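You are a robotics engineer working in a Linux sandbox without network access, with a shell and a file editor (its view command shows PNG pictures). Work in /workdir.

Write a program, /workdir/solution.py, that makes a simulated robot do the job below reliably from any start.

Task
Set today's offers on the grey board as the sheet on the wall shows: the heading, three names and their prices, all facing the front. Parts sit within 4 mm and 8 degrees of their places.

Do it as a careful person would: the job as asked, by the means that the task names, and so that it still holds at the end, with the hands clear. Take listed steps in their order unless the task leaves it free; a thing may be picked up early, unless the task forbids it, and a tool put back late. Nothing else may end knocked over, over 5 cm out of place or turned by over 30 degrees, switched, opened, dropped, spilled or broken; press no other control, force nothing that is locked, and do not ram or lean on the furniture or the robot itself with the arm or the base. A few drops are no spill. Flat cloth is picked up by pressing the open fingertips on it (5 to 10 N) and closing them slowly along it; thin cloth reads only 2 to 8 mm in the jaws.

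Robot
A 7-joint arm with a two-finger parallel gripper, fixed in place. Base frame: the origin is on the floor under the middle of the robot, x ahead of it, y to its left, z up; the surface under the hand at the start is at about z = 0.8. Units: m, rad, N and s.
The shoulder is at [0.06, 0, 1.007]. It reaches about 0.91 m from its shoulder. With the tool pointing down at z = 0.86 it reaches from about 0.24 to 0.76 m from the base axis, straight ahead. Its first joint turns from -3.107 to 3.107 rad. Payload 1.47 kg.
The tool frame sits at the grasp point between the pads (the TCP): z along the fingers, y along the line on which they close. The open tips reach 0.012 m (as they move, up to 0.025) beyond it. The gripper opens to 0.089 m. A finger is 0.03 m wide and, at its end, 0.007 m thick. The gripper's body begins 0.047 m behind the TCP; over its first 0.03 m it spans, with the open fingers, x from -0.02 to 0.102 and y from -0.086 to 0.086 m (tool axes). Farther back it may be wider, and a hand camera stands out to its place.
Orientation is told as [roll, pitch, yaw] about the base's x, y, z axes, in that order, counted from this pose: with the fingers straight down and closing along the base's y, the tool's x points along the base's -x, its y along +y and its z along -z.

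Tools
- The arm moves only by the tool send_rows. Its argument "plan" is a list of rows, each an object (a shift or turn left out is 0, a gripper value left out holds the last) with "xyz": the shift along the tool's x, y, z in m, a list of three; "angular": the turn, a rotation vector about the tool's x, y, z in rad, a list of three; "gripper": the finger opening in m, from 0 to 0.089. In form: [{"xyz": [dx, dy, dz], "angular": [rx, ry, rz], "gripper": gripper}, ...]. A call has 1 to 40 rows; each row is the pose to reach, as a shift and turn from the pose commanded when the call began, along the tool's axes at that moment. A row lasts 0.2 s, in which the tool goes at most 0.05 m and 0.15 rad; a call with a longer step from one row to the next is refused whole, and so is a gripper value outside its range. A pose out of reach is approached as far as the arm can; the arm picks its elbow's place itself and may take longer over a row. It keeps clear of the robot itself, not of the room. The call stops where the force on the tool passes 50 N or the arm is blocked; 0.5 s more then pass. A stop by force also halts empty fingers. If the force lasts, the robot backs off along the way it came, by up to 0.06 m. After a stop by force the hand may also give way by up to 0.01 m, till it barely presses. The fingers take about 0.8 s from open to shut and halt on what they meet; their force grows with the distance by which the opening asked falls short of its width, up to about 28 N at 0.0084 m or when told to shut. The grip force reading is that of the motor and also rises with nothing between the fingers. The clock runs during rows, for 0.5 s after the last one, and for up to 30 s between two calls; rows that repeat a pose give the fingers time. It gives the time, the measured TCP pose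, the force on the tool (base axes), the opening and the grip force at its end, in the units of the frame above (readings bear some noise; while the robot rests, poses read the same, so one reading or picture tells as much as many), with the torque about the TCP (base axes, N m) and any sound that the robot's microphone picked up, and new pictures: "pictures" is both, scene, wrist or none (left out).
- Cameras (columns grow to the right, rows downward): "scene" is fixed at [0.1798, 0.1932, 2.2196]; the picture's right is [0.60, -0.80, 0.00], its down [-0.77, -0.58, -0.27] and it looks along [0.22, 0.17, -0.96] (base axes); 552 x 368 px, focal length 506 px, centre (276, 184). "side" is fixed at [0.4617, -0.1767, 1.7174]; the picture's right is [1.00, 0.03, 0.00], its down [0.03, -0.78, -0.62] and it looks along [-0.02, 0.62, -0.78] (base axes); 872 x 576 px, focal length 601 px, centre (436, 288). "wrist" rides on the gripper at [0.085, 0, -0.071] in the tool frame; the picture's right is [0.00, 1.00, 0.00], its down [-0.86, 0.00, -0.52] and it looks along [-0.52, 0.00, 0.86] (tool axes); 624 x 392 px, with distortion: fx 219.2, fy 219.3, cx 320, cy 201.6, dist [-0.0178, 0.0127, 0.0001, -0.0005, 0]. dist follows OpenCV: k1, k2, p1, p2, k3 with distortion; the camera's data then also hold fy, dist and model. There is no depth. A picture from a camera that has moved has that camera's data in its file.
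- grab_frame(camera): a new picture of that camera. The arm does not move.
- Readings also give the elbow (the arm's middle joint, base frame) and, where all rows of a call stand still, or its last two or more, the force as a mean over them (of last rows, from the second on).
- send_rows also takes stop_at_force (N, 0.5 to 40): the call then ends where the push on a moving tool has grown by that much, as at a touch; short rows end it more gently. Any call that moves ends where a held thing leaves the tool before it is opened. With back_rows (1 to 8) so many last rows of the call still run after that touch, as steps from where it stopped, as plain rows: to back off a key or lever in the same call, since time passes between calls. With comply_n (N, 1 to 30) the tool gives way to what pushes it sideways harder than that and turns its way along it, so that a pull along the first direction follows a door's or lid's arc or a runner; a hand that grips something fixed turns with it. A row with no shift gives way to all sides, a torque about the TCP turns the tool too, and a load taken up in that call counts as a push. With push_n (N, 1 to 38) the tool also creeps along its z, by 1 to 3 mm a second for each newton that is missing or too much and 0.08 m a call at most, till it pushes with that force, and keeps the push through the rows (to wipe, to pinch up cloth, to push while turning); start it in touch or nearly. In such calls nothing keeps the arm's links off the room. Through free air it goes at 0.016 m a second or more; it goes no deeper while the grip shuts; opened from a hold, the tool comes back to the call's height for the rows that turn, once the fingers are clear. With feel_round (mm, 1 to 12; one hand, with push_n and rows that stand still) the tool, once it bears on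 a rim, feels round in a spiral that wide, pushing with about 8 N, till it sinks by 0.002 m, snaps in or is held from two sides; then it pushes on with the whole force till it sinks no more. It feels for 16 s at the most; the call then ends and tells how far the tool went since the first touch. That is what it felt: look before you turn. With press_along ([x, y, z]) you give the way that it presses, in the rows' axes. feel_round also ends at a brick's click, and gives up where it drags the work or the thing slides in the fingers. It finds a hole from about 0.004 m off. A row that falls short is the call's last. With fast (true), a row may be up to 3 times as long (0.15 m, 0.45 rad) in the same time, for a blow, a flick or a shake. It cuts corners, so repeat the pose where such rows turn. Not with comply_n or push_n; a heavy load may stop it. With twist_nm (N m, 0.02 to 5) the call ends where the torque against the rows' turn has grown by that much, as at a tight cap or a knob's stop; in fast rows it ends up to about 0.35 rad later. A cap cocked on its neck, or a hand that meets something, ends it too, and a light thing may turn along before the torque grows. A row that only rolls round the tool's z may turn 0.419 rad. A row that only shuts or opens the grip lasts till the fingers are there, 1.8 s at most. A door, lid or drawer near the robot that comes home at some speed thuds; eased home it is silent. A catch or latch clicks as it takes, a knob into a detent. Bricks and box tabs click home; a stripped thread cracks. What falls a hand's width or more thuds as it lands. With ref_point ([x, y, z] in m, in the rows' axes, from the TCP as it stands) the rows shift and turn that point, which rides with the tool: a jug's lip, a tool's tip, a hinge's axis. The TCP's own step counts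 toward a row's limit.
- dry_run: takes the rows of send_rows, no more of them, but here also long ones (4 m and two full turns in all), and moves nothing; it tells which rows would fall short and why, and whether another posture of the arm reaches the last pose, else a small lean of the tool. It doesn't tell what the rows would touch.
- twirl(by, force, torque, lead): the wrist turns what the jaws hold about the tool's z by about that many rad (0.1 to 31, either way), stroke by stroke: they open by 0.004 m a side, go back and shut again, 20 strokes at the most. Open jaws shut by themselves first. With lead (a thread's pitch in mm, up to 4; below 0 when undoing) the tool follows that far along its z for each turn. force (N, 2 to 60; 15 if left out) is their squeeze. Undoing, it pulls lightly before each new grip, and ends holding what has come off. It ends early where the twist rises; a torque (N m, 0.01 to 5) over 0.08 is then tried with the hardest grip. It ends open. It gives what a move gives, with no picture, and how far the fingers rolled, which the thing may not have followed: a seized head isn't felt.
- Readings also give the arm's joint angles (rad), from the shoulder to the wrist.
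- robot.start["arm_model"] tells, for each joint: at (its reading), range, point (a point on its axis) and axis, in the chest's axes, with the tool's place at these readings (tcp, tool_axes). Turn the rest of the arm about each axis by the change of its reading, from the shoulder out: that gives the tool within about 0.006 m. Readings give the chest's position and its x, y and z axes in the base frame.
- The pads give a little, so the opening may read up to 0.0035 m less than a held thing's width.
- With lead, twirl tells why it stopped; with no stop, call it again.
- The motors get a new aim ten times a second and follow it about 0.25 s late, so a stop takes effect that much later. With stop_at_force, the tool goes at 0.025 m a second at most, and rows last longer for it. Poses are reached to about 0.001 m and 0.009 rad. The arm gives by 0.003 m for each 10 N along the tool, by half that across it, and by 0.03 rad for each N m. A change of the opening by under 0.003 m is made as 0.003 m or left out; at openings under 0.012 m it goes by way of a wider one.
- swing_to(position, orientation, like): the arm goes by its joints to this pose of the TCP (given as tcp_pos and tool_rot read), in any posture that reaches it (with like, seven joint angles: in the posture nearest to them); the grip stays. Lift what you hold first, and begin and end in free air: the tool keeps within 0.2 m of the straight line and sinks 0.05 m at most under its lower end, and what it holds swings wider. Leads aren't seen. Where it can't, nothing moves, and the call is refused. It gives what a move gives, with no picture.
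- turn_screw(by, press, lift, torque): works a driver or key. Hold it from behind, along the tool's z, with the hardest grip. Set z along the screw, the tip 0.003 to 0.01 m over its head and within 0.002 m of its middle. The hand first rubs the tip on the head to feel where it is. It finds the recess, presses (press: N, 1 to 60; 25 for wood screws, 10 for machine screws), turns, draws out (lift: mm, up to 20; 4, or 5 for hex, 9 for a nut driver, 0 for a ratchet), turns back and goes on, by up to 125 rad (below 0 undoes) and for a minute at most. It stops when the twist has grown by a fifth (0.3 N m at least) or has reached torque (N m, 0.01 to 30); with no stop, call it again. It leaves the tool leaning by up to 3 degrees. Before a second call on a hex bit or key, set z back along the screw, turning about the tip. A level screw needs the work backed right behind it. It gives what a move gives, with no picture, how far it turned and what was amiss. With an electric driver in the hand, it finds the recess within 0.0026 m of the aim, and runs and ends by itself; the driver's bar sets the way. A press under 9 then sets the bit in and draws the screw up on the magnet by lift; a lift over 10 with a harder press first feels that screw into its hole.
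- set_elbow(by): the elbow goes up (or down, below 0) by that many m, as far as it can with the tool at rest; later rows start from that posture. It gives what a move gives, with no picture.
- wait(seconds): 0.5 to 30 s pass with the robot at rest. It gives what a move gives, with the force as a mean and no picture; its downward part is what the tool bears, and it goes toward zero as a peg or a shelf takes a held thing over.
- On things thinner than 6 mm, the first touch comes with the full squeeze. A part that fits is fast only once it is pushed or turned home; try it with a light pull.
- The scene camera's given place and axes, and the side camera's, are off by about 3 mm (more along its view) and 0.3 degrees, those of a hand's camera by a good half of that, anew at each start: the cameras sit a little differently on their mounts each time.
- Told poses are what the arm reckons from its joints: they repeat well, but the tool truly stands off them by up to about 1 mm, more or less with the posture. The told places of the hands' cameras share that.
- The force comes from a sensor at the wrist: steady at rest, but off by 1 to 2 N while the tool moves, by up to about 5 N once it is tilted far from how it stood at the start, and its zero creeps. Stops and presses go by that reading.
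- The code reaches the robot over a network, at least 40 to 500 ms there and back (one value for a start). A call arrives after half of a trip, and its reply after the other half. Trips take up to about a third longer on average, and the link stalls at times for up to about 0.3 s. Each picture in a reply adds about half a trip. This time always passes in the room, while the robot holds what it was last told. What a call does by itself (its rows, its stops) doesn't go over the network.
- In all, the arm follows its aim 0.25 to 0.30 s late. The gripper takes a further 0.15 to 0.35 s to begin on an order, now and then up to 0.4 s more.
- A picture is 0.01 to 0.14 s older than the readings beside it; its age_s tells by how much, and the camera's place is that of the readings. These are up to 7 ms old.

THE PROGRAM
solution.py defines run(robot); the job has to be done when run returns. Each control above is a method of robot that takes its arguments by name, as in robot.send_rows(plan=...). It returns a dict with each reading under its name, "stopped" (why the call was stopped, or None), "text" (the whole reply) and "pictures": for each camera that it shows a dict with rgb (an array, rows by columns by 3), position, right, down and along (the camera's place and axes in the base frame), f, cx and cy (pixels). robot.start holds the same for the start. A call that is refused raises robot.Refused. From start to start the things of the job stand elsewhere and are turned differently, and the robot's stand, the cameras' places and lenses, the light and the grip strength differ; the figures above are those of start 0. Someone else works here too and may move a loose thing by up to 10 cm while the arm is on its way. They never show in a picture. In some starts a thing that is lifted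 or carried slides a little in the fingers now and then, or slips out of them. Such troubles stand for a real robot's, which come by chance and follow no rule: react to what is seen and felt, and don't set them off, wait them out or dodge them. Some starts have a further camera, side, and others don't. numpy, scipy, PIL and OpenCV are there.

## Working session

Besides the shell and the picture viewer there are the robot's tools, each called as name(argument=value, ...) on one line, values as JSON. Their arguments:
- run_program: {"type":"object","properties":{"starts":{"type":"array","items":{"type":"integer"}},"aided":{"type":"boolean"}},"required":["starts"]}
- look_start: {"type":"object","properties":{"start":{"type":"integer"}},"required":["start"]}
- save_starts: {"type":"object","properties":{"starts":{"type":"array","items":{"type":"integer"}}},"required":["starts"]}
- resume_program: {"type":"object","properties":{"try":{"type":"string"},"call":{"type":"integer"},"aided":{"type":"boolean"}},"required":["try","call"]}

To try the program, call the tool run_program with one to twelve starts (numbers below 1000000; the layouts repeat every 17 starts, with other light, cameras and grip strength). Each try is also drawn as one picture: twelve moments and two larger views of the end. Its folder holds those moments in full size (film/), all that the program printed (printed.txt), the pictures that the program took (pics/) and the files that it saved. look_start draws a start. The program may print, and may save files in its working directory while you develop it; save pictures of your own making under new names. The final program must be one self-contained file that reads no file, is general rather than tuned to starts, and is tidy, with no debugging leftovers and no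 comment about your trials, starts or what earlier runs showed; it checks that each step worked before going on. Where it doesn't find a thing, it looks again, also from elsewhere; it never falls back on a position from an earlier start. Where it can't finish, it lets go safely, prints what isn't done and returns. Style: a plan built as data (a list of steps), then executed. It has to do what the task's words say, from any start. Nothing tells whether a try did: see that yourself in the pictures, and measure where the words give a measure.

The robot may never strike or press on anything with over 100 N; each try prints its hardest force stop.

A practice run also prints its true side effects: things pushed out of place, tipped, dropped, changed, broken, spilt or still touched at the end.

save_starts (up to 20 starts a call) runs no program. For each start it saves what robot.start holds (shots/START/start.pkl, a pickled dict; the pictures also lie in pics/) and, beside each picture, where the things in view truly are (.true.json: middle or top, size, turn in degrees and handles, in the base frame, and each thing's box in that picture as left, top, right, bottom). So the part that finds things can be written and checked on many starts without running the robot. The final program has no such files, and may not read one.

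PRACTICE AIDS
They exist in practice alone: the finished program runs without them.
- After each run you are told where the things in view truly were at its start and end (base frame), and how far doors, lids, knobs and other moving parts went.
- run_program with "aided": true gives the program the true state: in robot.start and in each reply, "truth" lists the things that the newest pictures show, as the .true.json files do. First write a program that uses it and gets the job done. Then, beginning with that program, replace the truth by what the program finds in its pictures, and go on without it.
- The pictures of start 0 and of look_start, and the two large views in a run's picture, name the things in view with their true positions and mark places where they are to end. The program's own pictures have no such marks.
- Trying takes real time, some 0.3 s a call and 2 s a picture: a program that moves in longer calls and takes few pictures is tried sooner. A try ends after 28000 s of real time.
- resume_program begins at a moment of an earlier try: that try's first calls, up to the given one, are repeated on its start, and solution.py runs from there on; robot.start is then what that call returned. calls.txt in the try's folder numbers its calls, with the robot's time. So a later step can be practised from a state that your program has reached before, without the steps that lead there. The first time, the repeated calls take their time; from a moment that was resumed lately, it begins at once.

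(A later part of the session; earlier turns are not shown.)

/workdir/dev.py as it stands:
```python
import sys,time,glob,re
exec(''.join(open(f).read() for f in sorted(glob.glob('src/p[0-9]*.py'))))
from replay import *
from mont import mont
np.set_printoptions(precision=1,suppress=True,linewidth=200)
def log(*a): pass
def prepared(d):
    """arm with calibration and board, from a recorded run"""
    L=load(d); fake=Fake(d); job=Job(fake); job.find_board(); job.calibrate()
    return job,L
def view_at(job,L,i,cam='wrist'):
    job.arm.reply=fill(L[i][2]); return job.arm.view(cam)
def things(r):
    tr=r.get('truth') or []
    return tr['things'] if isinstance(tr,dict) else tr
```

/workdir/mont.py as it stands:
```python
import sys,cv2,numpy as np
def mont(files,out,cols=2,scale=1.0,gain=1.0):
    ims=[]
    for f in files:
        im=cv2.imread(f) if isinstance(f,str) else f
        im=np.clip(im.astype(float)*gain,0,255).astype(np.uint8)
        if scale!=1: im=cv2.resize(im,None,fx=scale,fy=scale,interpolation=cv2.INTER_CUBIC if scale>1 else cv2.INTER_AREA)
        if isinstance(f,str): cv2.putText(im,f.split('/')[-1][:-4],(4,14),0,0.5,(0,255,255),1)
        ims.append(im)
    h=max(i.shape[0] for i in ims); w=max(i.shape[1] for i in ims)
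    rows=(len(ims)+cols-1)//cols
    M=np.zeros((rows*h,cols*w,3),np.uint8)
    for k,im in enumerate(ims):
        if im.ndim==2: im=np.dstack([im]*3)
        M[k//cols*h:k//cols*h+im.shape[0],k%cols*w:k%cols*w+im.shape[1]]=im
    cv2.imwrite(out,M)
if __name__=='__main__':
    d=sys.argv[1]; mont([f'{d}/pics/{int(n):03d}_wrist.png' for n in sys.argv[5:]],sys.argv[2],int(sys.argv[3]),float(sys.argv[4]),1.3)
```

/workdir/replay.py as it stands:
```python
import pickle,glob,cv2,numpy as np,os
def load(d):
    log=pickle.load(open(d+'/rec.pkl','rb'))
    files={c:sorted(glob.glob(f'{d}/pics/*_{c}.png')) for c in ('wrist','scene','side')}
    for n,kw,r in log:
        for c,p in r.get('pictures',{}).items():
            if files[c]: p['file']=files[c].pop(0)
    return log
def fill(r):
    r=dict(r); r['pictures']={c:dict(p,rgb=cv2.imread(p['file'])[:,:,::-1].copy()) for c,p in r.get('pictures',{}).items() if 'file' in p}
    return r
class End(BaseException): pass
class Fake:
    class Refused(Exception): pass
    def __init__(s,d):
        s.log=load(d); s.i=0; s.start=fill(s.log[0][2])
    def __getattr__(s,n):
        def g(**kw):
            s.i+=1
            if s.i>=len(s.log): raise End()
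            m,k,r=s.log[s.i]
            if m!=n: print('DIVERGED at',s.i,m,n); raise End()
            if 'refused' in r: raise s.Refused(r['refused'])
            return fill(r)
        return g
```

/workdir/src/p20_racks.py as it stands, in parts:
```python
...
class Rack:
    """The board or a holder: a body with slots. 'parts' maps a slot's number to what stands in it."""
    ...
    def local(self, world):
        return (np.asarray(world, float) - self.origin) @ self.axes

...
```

run_program(starts=[6,8,9,10,11,12,13,14,15,16,5,7], aided=true)

```text
start 6: the program ran to its end; ended at 349 s after 140 calls; force stops 0; side effects: none; picture: runs/009_start6/film.png
truly, at the start (base frame, m): heading plate middle [0.317, 0.529, 0.83], turned -46.0 degrees; noodle name plate middle [0.242, 0.457, 0.83], turned -46.0 degrees; number seven tile middle [0.537, 0.105, 0.83], turned -49.0 degrees; number eight tile middle [0.487, 0.062, 0.83], turned -49.0 degrees; number zero tile middle [0.529, 0.013, 0.83], turned -49.0 degrees; salt name plate middle [0.166, 0.386, 0.83], turned -46.0 degrees; number eight tile middle [0.629, 0.1, 0.83], turned -49.0 degrees; number two tile middle [0.671, 0.052, 0.83], turned -49.0 degrees; number five tile middle [0.571, -0.035, 0.83], turned -49.0 degrees; vinegar name plate middle [0.279, 0.493, 0.83], turned -46.0 degrees; number seven tile middle [0.679, 0.143, 0.83], turned -49.0 degrees; number four tile middle [0.637, 0.192, 0.83], turned -49.0 degrees; number zero tile middle [0.587, 0.148, 0.83], turned -49.0 degrees; number three tile middle [0.579, 0.057, 0.83], turned -49.0 degrees; offers board middle [0.433, 0.292, 0.851], turned -45.0 degrees; number one tile middle [0.621, 0.009,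 0.83], turned -49.0 degrees
truly, at the end (base frame, m): heading plate middle [0.491, 0.35, 0.914], turned -45.0 degrees; noodle name plate middle [0.413, 0.351, 0.888], turned -45.0 degrees; number seven tile middle [0.468, 0.296, 0.888], turned -45.0 degrees; number eight tile middle [0.493, 0.271, 0.888], turned -45.0 degrees; number zero tile middle [0.517, 0.246, 0.888], turned -45.0 degrees; salt name plate middle [0.374, 0.312, 0.862], turned -45.0 degrees; number eight tile middle [0.43, 0.257, 0.862], turned -45.0 degrees; number two tile middle [0.454, 0.232, 0.862], turned -45.0 degrees; number five tile middle [0.479, 0.207, 0.862], turned -45.0 degrees; vinegar name plate middle [0.335, 0.273, 0.836], turned -45.0 degrees; number seven tile middle [0.39, 0.218, 0.836], turned -45.0 degrees; number four tile middle [0.416, 0.193, 0.836], turned -45.0 degrees; number zero tile middle [0.439, 0.169, 0.836], turned -45.0 degrees; offers board middle [0.433, 0.292, 0.851], turned -45.0 degrees; polenta name plate middle [0.204, 0.422, 0.83], turned -46.0 degrees; number three tile middle [0.579, 0.056, 0.83], turned -49.0 degrees
real s 456 cpu 16

start 8: the program ran to its end; ended at 405 s after 167 calls; force stops 0; side effects: none; picture: runs/009_start8/film.png
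truly, at the start (base frame, m): heading plate middle [0.358, 0.633, 0.83], turned -55.0 degrees; noodle name plate middle [0.274, 0.573, 0.83], turned -55.0 degrees; number seven tile middle [0.577, 0.22, 0.83], turned -38.0 degrees; number eight tile middle [0.536, 0.168, 0.83], turned -38.0 degrees; number zero tile middle [0.587, 0.129, 0.83], turned -38.0 degrees; salt name plate middle [0.189, 0.512, 0.83], turned -55.0 degrees; number eight tile middle [0.668, 0.233, 0.83], turned -38.0 degrees; number two tile middle [0.718, 0.194, 0.83], turned -38.0 degrees; number five tile middle [0.637, 0.09, 0.83], turned -38.0 degrees; vinegar name plate middle [0.316, 0.603, 0.83], turned -55.0 degrees; number seven tile middle [0.708, 0.285, 0.83], turned -38.0 degrees; number four tile middle [0.658, 0.325, 0.83], turned -38.0 degrees; number zero tile middle [0.617, 0.272, 0.83], turned -38.0 degrees; polenta name plate middle [0.231, 0.543, 0.83], turned -55.0 degrees; name plate holder middle [0.274, 0.573, 0.809], turned -55.0 degrees; offers board middle [0.468, 0.398, 0.851], turned -45.0 degrees
truly, at the end (base frame, m): heading plate middle [0.527, 0.456, 0.914], turned -45.0 degrees; noodle name plate middle [0.448, 0.457, 0.888], turned -45.0 degrees; number seven tile middle [0.426, 0.324, 0.836], turned -45.0 degrees; number eight tile middle [0.528, 0.377, 0.888], turned -45.0 degrees; number zero tile middle [0.475, 0.274, 0.836], turned -45.0 degrees; salt name plate middle [0.409, 0.418, 0.862], turned -45.0 degrees; number eight tile middle [0.465, 0.363, 0.862], turned -45.0 degrees; number two tile middle [0.489, 0.339, 0.862], turned -45.0 degrees; number five tile middle [0.514, 0.314, 0.862], turned -45.0 degrees; vinegar name plate middle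 [0.371, 0.379, 0.836], turned -45.0 degrees; number seven tile middle [0.504, 0.401, 0.888], turned -45.0 degrees; number four tile middle [0.451, 0.299, 0.836], turned -45.0 degrees; number zero tile middle [0.553, 0.353, 0.888], turned -45.0 degrees; offers board middle [0.468, 0.398, 0.851], turned -45.0 degrees; polenta name plate middle [0.232, 0.543, 0.83], turned -55.0 degrees; number three tile middle [0.628, 0.181, 0.83], turned -38.0 degrees
real s 511 cpu 17

start 9: the program ran to its end; ended at 476 s after 156 calls; force stops 0; side effects: none; picture: runs/009_start9/film.png
truly, at the start (base frame, m): heading plate middle [0.449, 0.574, 0.83], turned -49.0 degrees; noodle name plate middle [0.37, 0.506, 0.83], turned -49.0 degrees; number seven tile middle [0.66, 0.163, 0.83], turned -46.0 degrees; number eight tile middle [0.613, 0.117, 0.83], turned -46.0 degrees; number zero tile middle [0.657, 0.071, 0.83], turned -46.0 degrees; salt name plate middle [0.291, 0.439, 0.83], turned -49.0 degrees; number eight tile middle [0.752, 0.163, 0.83], turned -46.0 degrees; number two tile middle [0.797, 0.117, 0.83], turned -46.0 degrees; number five tile middle [0.702, 0.025, 0.83], turned -46.0 degrees; vinegar name plate middle [0.409, 0.54, 0.83], turned -49.0 degrees; number seven tile middle [0.8, 0.209, 0.83], turned -46.0 degrees; number four tile middle [0.755, 0.255, 0.83], turned -46.0 degrees; number zero tile middle [0.708, 0.209, 0.83], turned -46.0 degrees; polenta name plate middle [0.33, 0.472, 0.83], turned -49.0 degrees; name plate holder middle [0.37, 0.506, 0.809], turned -49.0 degrees
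truly, at the end (base frame, m): heading plate middle [0.633, 0.421, 0.914], turned -45.0 degrees; noodle name plate middle [0.554, 0.422, 0.888], turned -45.0 degrees; number seven tile middle [0.515, 0.202, 0.804], turned -1.0 degrees; number eight tile middle [0.571, 0.328, 0.862], turned -45.0 degrees; number zero tile middle [0.659, 0.317, 0.888], turned -45.0 degrees; salt name plate middle [0.515, 0.383, 0.862], turned -45.0 degrees; number eight tile middle [0.635, 0.342, 0.888], turned -45.0 degrees; number two tile middle [0.596, 0.302, 0.862], turned -45.0 degrees; number five tile middle [0.62, 0.278, 0.862], turned -45.0 degrees; vinegar name plate middle [0.477, 0.343, 0.836], turned -45.0 degrees; number seven tile middle [0.61, 0.366, 0.888], turned -45.0 degrees; number four tile middle [0.557, 0.264, 0.836], turned -45.0 degrees; number zero tile middle [0.581, 0.239, 0.836], turned -46.0 degrees; offers board middle [0.575, 0.362, 0.851], turned -45.0 degrees; polenta name plate middle [0.33, 0.472, 0.83], turned -49.0 degrees; number three tile middle [0.704, 0.118, 0.83], turned -46.0 degrees
Not done: set digit 1 of price 3 (the part was dropped).
real s 590 cpu 16

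start 10: the program ran to its end; ended at 453 s after 172 calls; force stops 0; side effects: none; picture: runs/009_start10/film.png
truly, at the start (base frame, m): heading plate middle [0.419, 0.621, 0.83], turned -42.0 degrees; noodle name plate middle [0.35, 0.544, 0.83], turned -42.0 degrees; number seven tile middle [0.612, 0.211, 0.83], turned -46.0 degrees; number eight tile middle [0.565, 0.165, 0.83], turned -46.0 degrees; number zero tile middle [0.609, 0.119, 0.83], turned -46.0 degrees; salt name plate middle [0.28, 0.466, 0.83], turned -42.0 degrees; number eight tile middle [0.704, 0.211, 0.83], turned -46.0 degrees; number two tile middle [0.749, 0.166, 0.83], turned -46.0 degrees; number five tile middle [0.654, 0.074, 0.83], turned -46.0 degrees; vinegar name plate middle [0.384, 0.583, 0.83], turned -42.0 degrees; number seven tile middle [0.751, 0.257, 0.83], turned -46.0 degrees; number four tile middle [0.707, 0.303, 0.83], turned -46.0 degrees; number zero tile middle [0.659, 0.257, 0.83], turned -46.0 degrees; number three tile middle [0.657, 0.165, 0.83], turned -46.0 degrees
truly, at the end (base frame, m): heading plate middle [0.562, 0.42, 0.914], turned -45.0 degrees; noodle name plate middle [0.483, 0.422, 0.888], turned -45.0 degrees; number seven tile middle [0.539, 0.366, 0.888], turned -45.0 degrees; number eight tile middle [0.5, 0.327, 0.862], turned -45.0 degrees; number zero tile middle [0.588, 0.317, 0.888], turned -45.0 degrees; salt name plate middle [0.445, 0.383, 0.862], turned -45.0 degrees; number eight tile middle [0.563, 0.341, 0.888], turned -45.0 degrees; number two tile middle [0.524, 0.302, 0.862], turned -46.0 degrees; number five tile middle [0.548, 0.278, 0.862], turned -45.0 degrees; vinegar name plate middle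 [0.405, 0.344, 0.836], turned -45.0 degrees; number seven tile middle [0.46, 0.288, 0.836], turned -45.0 degrees; number four tile middle [0.486, 0.263, 0.836], turned -45.0 degrees; number zero tile middle [0.51, 0.239, 0.836], turned -45.0 degrees; offers board middle [0.503, 0.362, 0.851], turned -45.0 degrees; polenta name plate middle [0.316, 0.506, 0.83], turned -41.0 degrees; number three tile middle [0.657, 0.167, 0.83], turned -46.0 degrees
real s 565 cpu 17

start 11: the program ran to its end; ended at 399 s after 166 calls; force stops 0; side effects: none; picture: runs/009_start11/film.png
truly, at the start (base frame, m): heading plate middle [0.373, 0.633, 0.83], turned -50.0 degrees; noodle name plate middle [0.293, 0.566, 0.83], turned -50.0 degrees; number seven tile middle [0.606, 0.26, 0.83], turned -48.0 degrees; number eight tile middle [0.556, 0.217, 0.83], turned -48.0 degrees; number zero tile middle [0.599, 0.169, 0.83], turned -48.0 degrees; salt name plate middle [0.213, 0.5, 0.83], turned -50.0 degrees; number eight tile middle [0.698, 0.257, 0.83], turned -48.0 degrees; number two tile middle [0.74, 0.209, 0.83], turned -48.0 degrees; number five tile middle [0.642, 0.121, 0.83], turned -48.0 degrees; vinegar name plate middle [0.333, 0.6, 0.83], turned -50.0 degrees; number seven tile middle [0.747, 0.3, 0.83], turned -48.0 degrees; number four tile middle [0.704, 0.348, 0.83], turned -48.0 degrees; number zero tile middle [0.655, 0.304, 0.83], turned -48.0 degrees; offers board middle [0.468, 0.398, 0.851], turned -45.0 degrees; polenta name plate middle [0.253, 0.533, 0.83], turned -50.0 degrees; name plate holder middle [0.293, 0.566, 0.809], turned -50.0 degrees
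truly, at the end (base frame, m): heading plate middle [0.527, 0.457, 0.914], turned -45.0 degrees; noodle name plate middle [0.448, 0.457, 0.888], turned -45.0 degrees; number seven tile middle [0.426, 0.323, 0.836], turned -45.0 degrees; number eight tile middle [0.465, 0.363, 0.862], turned -45.0 degrees; number zero tile middle [0.553, 0.352, 0.888], turned -45.0 degrees; salt name plate middle [0.41, 0.418, 0.862], turned -45.0 degrees; number eight tile middle [0.529, 0.377, 0.888], turned -45.0 degrees; number two tile middle [0.489, 0.338, 0.862], turned -45.0 degrees; number five tile middle [0.514, 0.313, 0.862], turned -45.0 degrees; vinegar name plate middle [0.371, 0.379, 0.836], turned -45.0 degrees; number seven tile middle [0.504, 0.401, 0.888], turned -45.0 degrees; number four tile middle [0.451, 0.299, 0.836], turned -45.0 degrees; number zero tile middle [0.475, 0.274, 0.836], turned -45.0 degrees; offers board middle [0.468, 0.398, 0.851], turned -45.0 degrees; polenta name plate middle [0.254, 0.535, 0.83], turned -50.0 degrees; number three tile middle [0.649, 0.214, 0.83], turned -48.0 degrees
real s 496 cpu 17

start 12: the program ran to its end; ended at 372 s after 144 calls; force stops 0; side effects: none; picture: runs/009_start12/film.png
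truly, at the start (base frame, m): heading plate middle [0.277, 0.567, 0.83], turned -45.0 degrees; noodle name plate middle [0.202, 0.494, 0.83], turned -45.0 degrees; number seven tile middle [0.522, 0.196, 0.83], turned -50.0 degrees; number eight tile middle [0.472, 0.153, 0.83], turned -50.0 degrees; number zero tile middle [0.514, 0.104, 0.83], turned -50.0 degrees; salt name plate middle [0.128, 0.421, 0.83], turned -45.0 degrees; number eight tile middle [0.614, 0.19, 0.83], turned -50.0 degrees; number two tile middle [0.656, 0.141, 0.83], turned -50.0 degrees; number five tile middle [0.555, 0.056, 0.83], turned -50.0 degrees; vinegar name plate middle [0.239, 0.531, 0.83], turned -45.0 degrees; number seven tile middle [0.664, 0.233, 0.83], turned -50.0 degrees; number four tile middle [0.623, 0.281, 0.83], turned -50.0 degrees; number zero tile middle [0.573, 0.239, 0.83], turned -50.0 degrees; number three tile middle [0.564, 0.147, 0.83], turned -50.0 degrees
truly, at the end (base frame, m): heading plate middle [0.492, 0.421, 0.914], turned -45.0 degrees; noodle name plate middle [0.413, 0.422, 0.888], turned -45.0 degrees; number seven tile middle [0.468, 0.366, 0.888], turned -45.0 degrees; number eight tile middle [0.43, 0.327, 0.862], turned -45.0 degrees; number zero tile middle [0.439, 0.239, 0.836], turned -45.0 degrees; salt name plate middle [0.129, 0.421, 0.83], turned -46.0 degrees; number eight tile middle [0.493, 0.341, 0.888], turned -45.0 degrees; number two tile middle [0.454, 0.303, 0.862], turned -45.0 degrees; number five tile middle [0.479, 0.278, 0.862], turned -45.0 degrees; vinegar name plate middle [0.335, 0.344, 0.836], turned -45.0 degrees; number seven tile middle [0.39, 0.289, 0.836], turned -45.0 degrees; number four tile middle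 [0.415, 0.264, 0.836], turned -45.0 degrees; number zero tile middle [0.518, 0.317, 0.888], turned -45.0 degrees; offers board middle [0.433, 0.362, 0.851], turned -45.0 degrees; number three tile middle [0.564, 0.147, 0.83], turned -50.0 degrees; polenta name plate middle [0.165, 0.458, 0.83], turned -45.0 degrees
Not done: set name 2 (the part was dropped).
real s 463 cpu 16

start 13: the program ran to its end; ended at 374 s after 147 calls; force stops 0; side effects: none; picture: runs/009_start13/film.png
truly, at the start (base frame, m): heading plate middle [0.359, 0.595, 0.83], turned -36.0 degrees; noodle name plate middle [0.297, 0.511, 0.83], turned -36.0 degrees; number seven tile middle [0.555, 0.167, 0.83], turned -45.0 degrees; number eight tile middle [0.508, 0.121, 0.83], turned -45.0 degrees; number zero tile middle [0.553, 0.075, 0.83], turned -45.0 degrees; salt name plate middle [0.235, 0.427, 0.83], turned -36.0 degrees; number eight tile middle [0.647, 0.168, 0.83], turned -45.0 degrees; number two tile middle [0.692, 0.123, 0.83], turned -45.0 degrees; number five tile middle [0.598, 0.03, 0.83], turned -45.0 degrees; vinegar name plate middle [0.328, 0.553, 0.83], turned -36.0 degrees; number seven tile middle [0.694, 0.215, 0.83], turned -45.0 degrees; number four tile middle [0.649, 0.26, 0.83], turned -45.0 degrees; number zero tile middle [0.602, 0.214, 0.83], turned -45.0 degrees; offers board middle [0.468, 0.327, 0.851], turned -45.0 degrees; number three tile middle [0.6, 0.122, 0.83], turned -45.0 degrees; polenta name plate middle [0.266, 0.469, 0.83], turned -36.0 degrees
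truly, at the end (base frame, m): heading plate middle [0.527, 0.385, 0.914], turned -45.0 degrees; noodle name plate middle [0.448, 0.385, 0.888], turned -45.0 degrees; number seven tile middle [0.426, 0.253, 0.836], turned -45.0 degrees; number eight tile middle [0.528, 0.306, 0.888], turned -45.0 degrees; number zero tile middle [0.553, 0.281, 0.888], turned -45.0 degrees; salt name plate middle [0.41, 0.347, 0.862], turned -45.0 degrees; number eight tile middle [0.465, 0.291, 0.862], turned -45.0 degrees; number two tile middle [0.489, 0.267, 0.862], turned -45.0 degrees; number five tile middle [0.514, 0.243, 0.862], turned -45.0 degrees; vinegar name plate middle [0.371, 0.308, 0.836], turned -45.0 degrees; number seven tile middle [0.504, 0.33, 0.888], turned -45.0 degrees; number four tile middle [0.451, 0.228, 0.836], turned -45.0 degrees; number zero tile middle [0.475, 0.203, 0.836], turned -46.0 degrees; offers board middle [0.468, 0.327, 0.851], turned -45.0 degrees; number three tile middle [0.6, 0.122, 0.83], turned -45.0 degrees; polenta name plate middle [0.266, 0.469, 0.83], turned -36.0 degrees
real s 511 cpu 16

start 14: the program ran to its end; ended at 367 s after 152 calls; force stops 0; side effects: none; picture: runs/009_start14/film.png
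truly, at the start (base frame, m): heading plate middle [0.254, 0.621, 0.83], turned -38.0 degrees; noodle name plate middle [0.19, 0.54, 0.83], turned -38.0 degrees; number seven tile middle [0.529, 0.251, 0.83], turned -42.0 degrees; number eight tile middle [0.484, 0.202, 0.83], turned -42.0 degrees; number zero tile middle [0.532, 0.159, 0.83], turned -42.0 degrees; salt name plate middle [0.125, 0.458, 0.83], turned -38.0 degrees; number eight tile middle [0.62, 0.257, 0.83], turned -42.0 degrees; number two tile middle [0.668, 0.214, 0.83], turned -42.0 degrees; number five tile middle [0.579, 0.116, 0.83], turned -42.0 degrees; vinegar name plate middle [0.222, 0.58, 0.83], turned -38.0 degrees; number seven tile middle [0.665, 0.306, 0.83], turned -42.0 degrees; number four tile middle [0.617, 0.349, 0.83], turned -42.0 degrees; number zero tile middle [0.573, 0.3, 0.83], turned -42.0 degrees; polenta name plate middle [0.158, 0.499, 0.83], turned -38.0 degrees; name plate holder middle [0.19, 0.54, 0.809], turned -38.0 degrees; offers board middle [0.398, 0.398, 0.851], turned -45.0 degrees
truly, at the end (base frame, m): heading plate middle [0.456, 0.456, 0.914], turned -45.0 degrees; noodle name plate middle [0.378, 0.457, 0.888], turned -45.0 degrees; number seven tile middle [0.355, 0.324, 0.836], turned -45.0 degrees; number eight tile middle [0.458, 0.376, 0.888], turned -45.0 degrees; number zero tile middle [0.405, 0.274, 0.836], turned -44.0 degrees; salt name plate middle [0.339, 0.418, 0.862], turned -45.0 degrees; number eight tile middle [0.394, 0.363, 0.862], turned -45.0 degrees; number two tile middle [0.419, 0.338, 0.862], turned -45.0 degrees; number five tile middle [0.443, 0.313, 0.862], turned -45.0 degrees; vinegar name plate middle [0.3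, 0.379, 0.836], turned -45.0 degrees; number seven tile middle [0.433, 0.402, 0.888], turned -45.0 degrees; number four tile middle [0.38, 0.299, 0.836], turned -45.0 degrees; number zero tile middle [0.482, 0.352, 0.888], turned -45.0 degrees; offers board middle [0.398, 0.398, 0.851], turned -45.0 degrees; polenta name plate middle [0.158, 0.499, 0.83], turned -38.0 degrees; name plate holder middle [0.19, 0.54, 0.809], turned -38.0 degrees
real s 474 cpu 16

start 15: the program ran to its end; ended at 349 s after 143 calls; force stops 0; side effects: none; picture: runs/009_start15/film.png
truly, at the start (base frame, m): heading plate middle [0.318, 0.61, 0.83], turned -52.0 degrees; noodle name plate middle [0.236, 0.546, 0.83], turned -52.0 degrees; number seven tile middle [0.547, 0.214, 0.83], turned -51.0 degrees; number eight tile middle [0.496, 0.172, 0.83], turned -51.0 degrees; number zero tile middle [0.536, 0.122, 0.83], turned -51.0 degrees; salt name plate middle [0.154, 0.481, 0.83], turned -52.0 degrees; number eight tile middle [0.639, 0.205, 0.83], turned -51.0 degrees; number two tile middle [0.679, 0.155, 0.83], turned -51.0 degrees; number five tile middle [0.576, 0.073, 0.83], turned -51.0 degrees; vinegar name plate middle [0.277, 0.578, 0.83], turned -52.0 degrees; number seven tile middle [0.69, 0.247, 0.83], turned -51.0 degrees; number four tile middle [0.65, 0.296, 0.83], turned -51.0 degrees; number zero tile middle [0.599, 0.255, 0.83], turned -51.0 degrees; polenta name plate middle [0.195, 0.514, 0.83], turned -52.0 degrees; offers board middle [0.433, 0.362, 0.851], turned -45.0 degrees; name plate holder middle [0.236, 0.546, 0.809], turned -52.0 degrees
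truly, at the end (base frame, m): heading plate middle [0.491, 0.421, 0.914], turned -45.0 degrees; noodle name plate middle [0.413, 0.422, 0.888], turned -45.0 degrees; number seven tile middle [0.391, 0.288, 0.836], turned -45.0 degrees; number eight tile middle [0.43, 0.327, 0.862], turned -45.0 degrees; number zero tile middle [0.44, 0.239, 0.836], turned -46.0 degrees; salt name plate middle [0.374, 0.383, 0.862], turned -45.0 degrees; number eight tile middle [0.493, 0.341, 0.888], turned -45.0 degrees; number two tile middle [0.454, 0.302, 0.862], turned -45.0 degrees; number five tile middle [0.479, 0.278, 0.862], turned -45.0 degrees; vinegar name plate middle [0.335, 0.344, 0.836], turned -45.0 degrees; number seven tile middle [0.469, 0.366, 0.888], turned -45.0 degrees; number four tile middle [0.416, 0.264, 0.836], turned -45.0 degrees; number zero tile middle [0.518, 0.317, 0.888], turned -45.0 degrees; offers board middle [0.433, 0.362, 0.851], turned -45.0 degrees; number three tile middle [0.587, 0.163, 0.83], turned -51.0 degrees; polenta name plate middle [0.195, 0.514, 0.83], turned -52.0 degrees
real s 453 cpu 16

start 16: the program ran to its end; ended at 903 s after 256 calls; force stops 0; side effects: none; picture: runs/009_start16/film.png
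truly, at the start (base frame, m): heading plate middle [0.389, 0.499, 0.83], turned -35.0 degrees; noodle name plate middle [0.329, 0.413, 0.83], turned -35.0 degrees; number seven tile middle [0.631, 0.067, 0.83], turned -39.0 degrees; number eight tile middle [0.589, 0.015, 0.83], turned -39.0 degrees; number zero tile middle [0.639, -0.025, 0.83], turned -39.0 degrees; salt name plate middle [0.27, 0.328, 0.83], turned -35.0 degrees; number eight tile middle [0.722, 0.078, 0.83], turned -39.0 degrees; number two tile middle [0.772, 0.039, 0.83], turned -39.0 degrees; number five tile middle [0.689, -0.065, 0.83], turned -39.0 degrees; vinegar name plate middle [0.359, 0.456, 0.83], turned -35.0 degrees; number seven tile middle [0.763, 0.13, 0.83], turned -39.0 degrees; number four tile middle [0.713, 0.17, 0.83], turned -39.0 degrees; number zero tile middle [0.672, 0.118, 0.83], turned -39.0 degrees; polenta name plate middle [0.3, 0.371, 0.83], turned -35.0 degrees; name plate holder middle [0.329, 0.413, 0.809], turned -35.0 degrees
truly, at the end (base frame, m): heading plate middle [0.562, 0.28, 0.914], turned -45.0 degrees; noodle name plate middle [0.484, 0.28, 0.888], turned -45.0 degrees; number seven tile middle [0.539, 0.225, 0.888], turned -45.0 degrees; number eight tile middle [0.5, 0.186, 0.862], turned -44.0 degrees; number zero tile middle [0.589, 0.175, 0.888], turned -45.0 degrees; salt name plate middle [0.445, 0.241, 0.862], turned -45.0 degrees; number eight tile middle [0.542, 0.142, 0.854], turned -143.0 degrees; number two tile middle [0.499, 0.135, 0.832], turned -45.0 degrees; number five tile middle [0.562, 0.15, 0.87], turned -45.0 degrees; vinegar name plate middle [0.406, 0.203, 0.836], turned -45.0 degrees; number seven tile middle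 [0.461, 0.147, 0.836], turned -45.0 degrees; number four tile middle [0.432, 0.13, 0.804], turned 43.0 degrees; number zero tile middle [0.511, 0.098, 0.836], turned -45.0 degrees; offers board middle [0.504, 0.221, 0.851], turned -45.0 degrees; polenta name plate middle [0.3, 0.37, 0.83], turned -35.0 degrees; number three tile middle [0.681, 0.027, 0.83], turned -38.0 degrees
truly, parts that move: left stock cupboard door turns from 0 (shut) to 108 (open) degrees: 0 at the start, 0 to 0 on the way, 0 at the end
Not done: set digit 2 of price 1 (the part was dropped).
Not done: set digit 2 of price 2 (the part does not go into its slot).
Not done: set digit 3 of price 2 (the part does not go into its slot).
Not done: set digit 2 of price 3 (the part does not go into its slot).
real s 1326 cpu 20

start 5: the program crashed; ended at 96 s after 27 calls; force stops 0; side effects: none; picture: runs/009_start5/film.png
truly, at the start (base frame, m): heading plate middle [0.365, 0.553, 0.83], turned -46.0 degrees; noodle name plate middle [0.29, 0.481, 0.83], turned -46.0 degrees; number seven tile middle [0.581, 0.111, 0.83], turned -47.0 degrees; number eight tile middle [0.533, 0.066, 0.83], turned -47.0 degrees; number zero tile middle [0.577, 0.019, 0.83], turned -47.0 degrees; salt name plate middle [0.216, 0.408, 0.83], turned -46.0 degrees; number eight tile middle [0.673, 0.109, 0.83], turned -47.0 degrees; number two tile middle [0.717, 0.062, 0.83], turned -47.0 degrees; number five tile middle [0.621, -0.028, 0.83], turned -47.0 degrees; vinegar name plate middle [0.328, 0.517, 0.83], turned -46.0 degrees; number seven tile middle [0.722, 0.154, 0.83], turned -47.0 degrees; number four tile middle [0.678, 0.201, 0.83], turned -47.0 degrees; number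 zero tile middle [0.63, 0.156, 0.83], turned -47.0 degrees; offers board middle [0.468, 0.256, 0.851], turned -45.0 degrees; polenta name plate middle [0.253, 0.444, 0.83], turned -46.0 degrees; name plate holder middle [0.29, 0.481, 0.809], turned -46.0 degrees
truly, at the end (base frame, m): heading plate middle [0.344, 0.532, 0.83], turned -46.0 degrees; noodle name plate middle [0.272, 0.461, 0.83], turned -46.0 degrees; number seven tile middle [0.581, 0.111, 0.83], turned -47.0 degrees; number eight tile middle [0.533, 0.066, 0.83], turned -47.0 degrees; number zero tile middle [0.577, 0.019, 0.83], turned -47.0 degrees; salt name plate middle [0.198, 0.389, 0.83], turned -46.0 degrees; number eight tile middle [0.673, 0.109, 0.83], turned -47.0 degrees; number two tile middle [0.717, 0.062, 0.83], turned -47.0 degrees; number five tile middle [0.621, -0.028, 0.83], turned -47.0 degrees; vinegar name plate middle [0.309, 0.498, 0.83], turned -46.0 degrees; number seven tile middle [0.722, 0.154, 0.83], turned -47.0 degrees; number four tile middle [0.678, 0.201, 0.83], turned -47.0 degrees; number zero tile middle [0.63, 0.156, 0.83], turned -47.0 degrees; name plate holder middle [0.272, 0.461, 0.809], turned -46.0 degrees; polenta name plate middle [0.235, 0.425, 0.83], turned -46.0 degrees; offers board middle [0.468, 0.256, 0.851], turned -45.0 degrees
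Not done: set the heading (the part was dropped).
real s 119 cpu 12
Traceback (most recent call last):
  File "solution.py", line 1024, in run
    step.action(*step.arguments)
    ~~~~~~~~~~~^^^^^^^^^^^^^^^^^
  File "solution.py", line 1003, in set_part
    self.take(part)
    ~~~~~~~~~^^^^^^
  File "solution.py", line 926, in take
    self.carry(*(self.arm.pose.plus(height * UP) for height in (0.006, 0.016, 0.035, 0.064)))
    ~~~~~~~~~~^^^^^^^^^^^^^^^^^^^^^^^^^^^^^^^^^^^^^^^^^^^^^^^^^^^^^^^^^^^^^^^^^^^^^^^^^^^^^^^
  File "solution.py", line 944, in carry
    raise Trouble("the part was dropped")
<run_path>.Trouble: the part was dropped

During handling of the above exception, another exception occurred:

Traceback (most recent call last):
  File "solution.py", line 1069, in run
    try: _run(rec)
         ~~~~^^^^^
  File "solution.py", line 1028, in run
    job.arm.look(pictures="both")
    ~~~~~~~~~~~~^^^^^^^^^^^^^^^^^
  File "solution.py", line 623, in look
    self.go(*poses, hold=2, pictures=pictures, **options)
    ~~~~~~~^^^^^^^^^^^^^^^^^^^^^^^^^^^^^^^^^^^^^^^^^^^^^^
  File "solution.py", line 619, in go
    raise Trouble(f"the arm did not get through ({self.reply['stopped'] or 'it fell short'})")
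<run_path>.Trouble: the arm did not get through (stopped in row 1: the held thing left the tool; the commanded pose is now the measured one)

start 7: the program ran to its end; ended at 390 s after 154 calls; force stops 0; side effects: none; picture: runs/009_start7/film.png
truly, at the start (base frame, m): heading plate middle [0.278, 0.685, 0.83], turned -42.0 degrees; noodle name plate middle [0.208, 0.607, 0.83], turned -42.0 degrees; number seven tile middle [0.488, 0.21, 0.83], turned -52.0 degrees; number eight tile middle [0.436, 0.169, 0.83], turned -52.0 degrees; number zero tile middle [0.475, 0.119, 0.83], turned -52.0 degrees; salt name plate middle [0.139, 0.53, 0.83], turned -42.0 degrees; number eight tile middle [0.579, 0.201, 0.83], turned -52.0 degrees; number two tile middle [0.619, 0.151, 0.83], turned -52.0 degrees; number five tile middle [0.515, 0.069, 0.83], turned -52.0 degrees; vinegar name plate middle [0.243, 0.646, 0.83], turned -42.0 degrees; number seven tile middle [0.631, 0.242, 0.83], turned -52.0 degrees; number four tile middle [0.591, 0.292, 0.83], turned -52.0 degrees; number zero tile middle [0.539, 0.251, 0.83], turned -52.0 degrees; offers board middle [0.398, 0.398, 0.851], turned -45.0 degrees; polenta name plate middle [0.174, 0.569, 0.83], turned -42.0 degrees; name plate holder middle [0.208, 0.607, 0.809], turned -42.0 degrees
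truly, at the end (base frame, m): heading plate middle [0.279, 0.684, 0.83], turned -42.0 degrees; noodle name plate middle [0.378, 0.457, 0.888], turned -45.0 degrees; number seven tile middle [0.355, 0.324, 0.836], turned -45.0 degrees; number eight tile middle [0.458, 0.377, 0.888], turned -45.0 degrees; number zero tile middle [0.405, 0.275, 0.836], turned -45.0 degrees; salt name plate middle [0.339, 0.418, 0.862], turned -45.0 degrees; number eight tile middle [0.394, 0.363, 0.862], turned -45.0 degrees; number two tile middle [0.419, 0.338, 0.862], turned -45.0 degrees; number five tile middle [0.443, 0.313, 0.862], turned -45.0 degrees; vinegar name plate middle [0.3, 0.379, 0.836], turned -45.0 degrees; number seven tile middle [0.433, 0.401, 0.888], turned -45.0 degrees; number four tile middle [0.38, 0.299, 0.836], turned -45.0 degrees; number zero tile middle [0.482, 0.352, 0.888], turned -45.0 degrees; offers board middle [0.398, 0.398, 0.851], turned -45.0 degrees; number three tile middle [0.527, 0.16, 0.83], turned -52.0 degrees; polenta name plate middle [0.174, 0.57, 0.83], turned -42.0 degrees
Not done: set the heading (the part was dropped).
real s 479 cpu 18
```

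```bash
cd /workdir; ls runs | tr '\n' ' '; echo; cat > drops.py <<'E'
from dev import *
for d in sys.argv[1:]:
    L=load(d)
    tb=[t for n,k,r in L for t in things(r) if t['name']=='offers board'][0]
    TB=Rack([],[],np.array(tb['centre'][:2]+[0.8]),np.radians(-45))
    tg=None
    for i,(n,k,r) in enumerate(L):
        if n=='send_rows' and k['plan'][-1].get('gripper')==0.0: tg=(i,r['time_s'],TB.local(r['tcp_pos']))
        if 'left the tool' in (r.get('stopped') or ''):
            print(d[5:],'call',i,'gripped',tg[0],'at',tg[2]*1000,'dt',round(r['time_s']-tg[1],1),'stopped at',TB.local(r['tcp_pos'])*1000,r['stopped'][:17],'of',len(k['plan']),[l for l in r['text'].split('\n') if 'sound' in l or 'thud' in l])
            seen={}
            for n2,k2,r2 in L[i:i+6]:
                for t in things(r2):
                    if t.get('tilt',0)>4 and t['size'][1]<0.05 or min(abs(t['centre'][2]-z) for z in (0.83,0.836,0.862,0.888,0.914,0.851,0.809))>0.0015: seen[t['name']]=t
            for t in seen.values(): print('    ',t['name'],TB.local(t['centre'])*1000,'yaw',t['yaw']+45,'tilt',t['tilt'],t['size'],t['foot_top_z'])
E
python3 drops.py runs/008_start7 runs/009_*; grep -h "carry stopped" runs/009_start5/log.txt | cut -c1-400; python3 - <<'E'
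import re,glob,numpy as np
n=d2=f=0; G=[]
for p in sorted(glob.glob('/workdir/runs/009_*/log.txt')):
    t=open(p).read()
    a=len(re.findall(r'\] over',t)); b=len(re.findall('depth 2',t)); c=len(re.findall('felt',t))
    z=[float(m.split()[2]) for m in re.findall(r'grip \[([^\]]*)\]',t)]
    dep=[float(x) for x in re.findall(r'depth (-?\d+\.\d+) \[',t)]
    print(p[14:-8],a,b,c,'slides',[round(x,1) for x in z if x<-1.8],'depth',np.round(np.percentile(dep,[0,25,50,100]),1) if dep else '')
E
```

```text
002_start0 003_start0 004_start0 005_start5 006_start4 006_start6 006_start9 007_start0 008_start1 008_start2 008_start3 008_start4 008_start5 008_start7 009_start10 009_start11 009_start12 009_start13 009_start14 009_start15 009_start16 009_start5 009_start6 009_start7 009_start8 009_start9 
008_start7 call 56 gripped 55 at [-283.8   37.8   56.1] dt 1.8 stopped at [-284.9   37.5  117.1] stopped in row 4: of 4 []
     vinegar name plate [-284.3   35.4   36. ] yaw 3.0 tilt 10 [0.11, 0.008, 0.048] [0.806, 0.866]
009_start12 call 38 gripped 37 at [-257.2 -172.5   56.1] dt 1.7 stopped at [-257.  -172.5  120.3] stopped in row 4: of 4 []
009_start16 call 67 gripped 65 at [255.7  52.5  55.9] dt 4.7 stopped at [ 56.9  26.1 178.3] stopped in row 9: of 9 []
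     number eight tile [ 93.3 -24.   54. ] yaw -93.0 tilt 90 [0.03, 0.008, 0.048] [0.85, 0.858]
009_start5 call 27 gripped 25 at [-285.7  110.9   54.8] dt 1.8 stopped at [-285.7  111.3  118.7] stopped in row 1: of 3 []
     heading plate [-282.8  107.5   30. ] yaw -1.0 tilt 8 [0.16, 0.008, 0.048] [0.806, 0.854]
009_start7 call 29 gripped 28 at [-286.3   86.6   55.8] dt 1.6 stopped at [-287.    85.6  120.1] stopped in row 4: of 4 []
009_start9 call 118 gripped 116 at [ 199.5 -169.1   54.8] dt 4.4 stopped at [ 19.8 -82.7 125.1] stopped in row 9: of 9 []
     number seven tile [  70.7 -155.6    4. ] yaw 44.0 tilt 90 [0.03, 0.008, 0.048] [0.8, 0.808]
009_start10 13 9 3 slides [] depth [ 0.7  2.1 12.1 12.9]
009_start11 13 3 1 slides [] depth [ 1.3 11.8 12.1 12.6]
009_start12 12 5 2 slides [-2.8] depth [ 1.8  9.3 12.3 12.7]
009_start13 13 11 3 slides [] depth [ 1.2  2.1  2.3 12.3]
009_start14 13 2 1 slides [] depth [ 1.4 12.3 12.6 13.1]
009_start15 13 3 3 slides [-3.1] depth [ 1.4 11.8 12.3 12.7]
009_start16 24 17 16 slides [] depth [-15.8  -9.3  -7.1  13.1]
009_start5 0 0 0 slides [] depth 
009_start6 13 2 1 slides [] depth [ 0.9 11.8 12.1 12.4]
009_start7 12 0 0 slides [-3.3, -2.6] depth [11.6 12.2 12.7 13.2]
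009_start8 13 3 2 slides [] depth [ 0.9 11.5 12.  13. ]
009_start9 12 2 1 slides [] depth [ 2.4 11.8 12.1 12.5]
```

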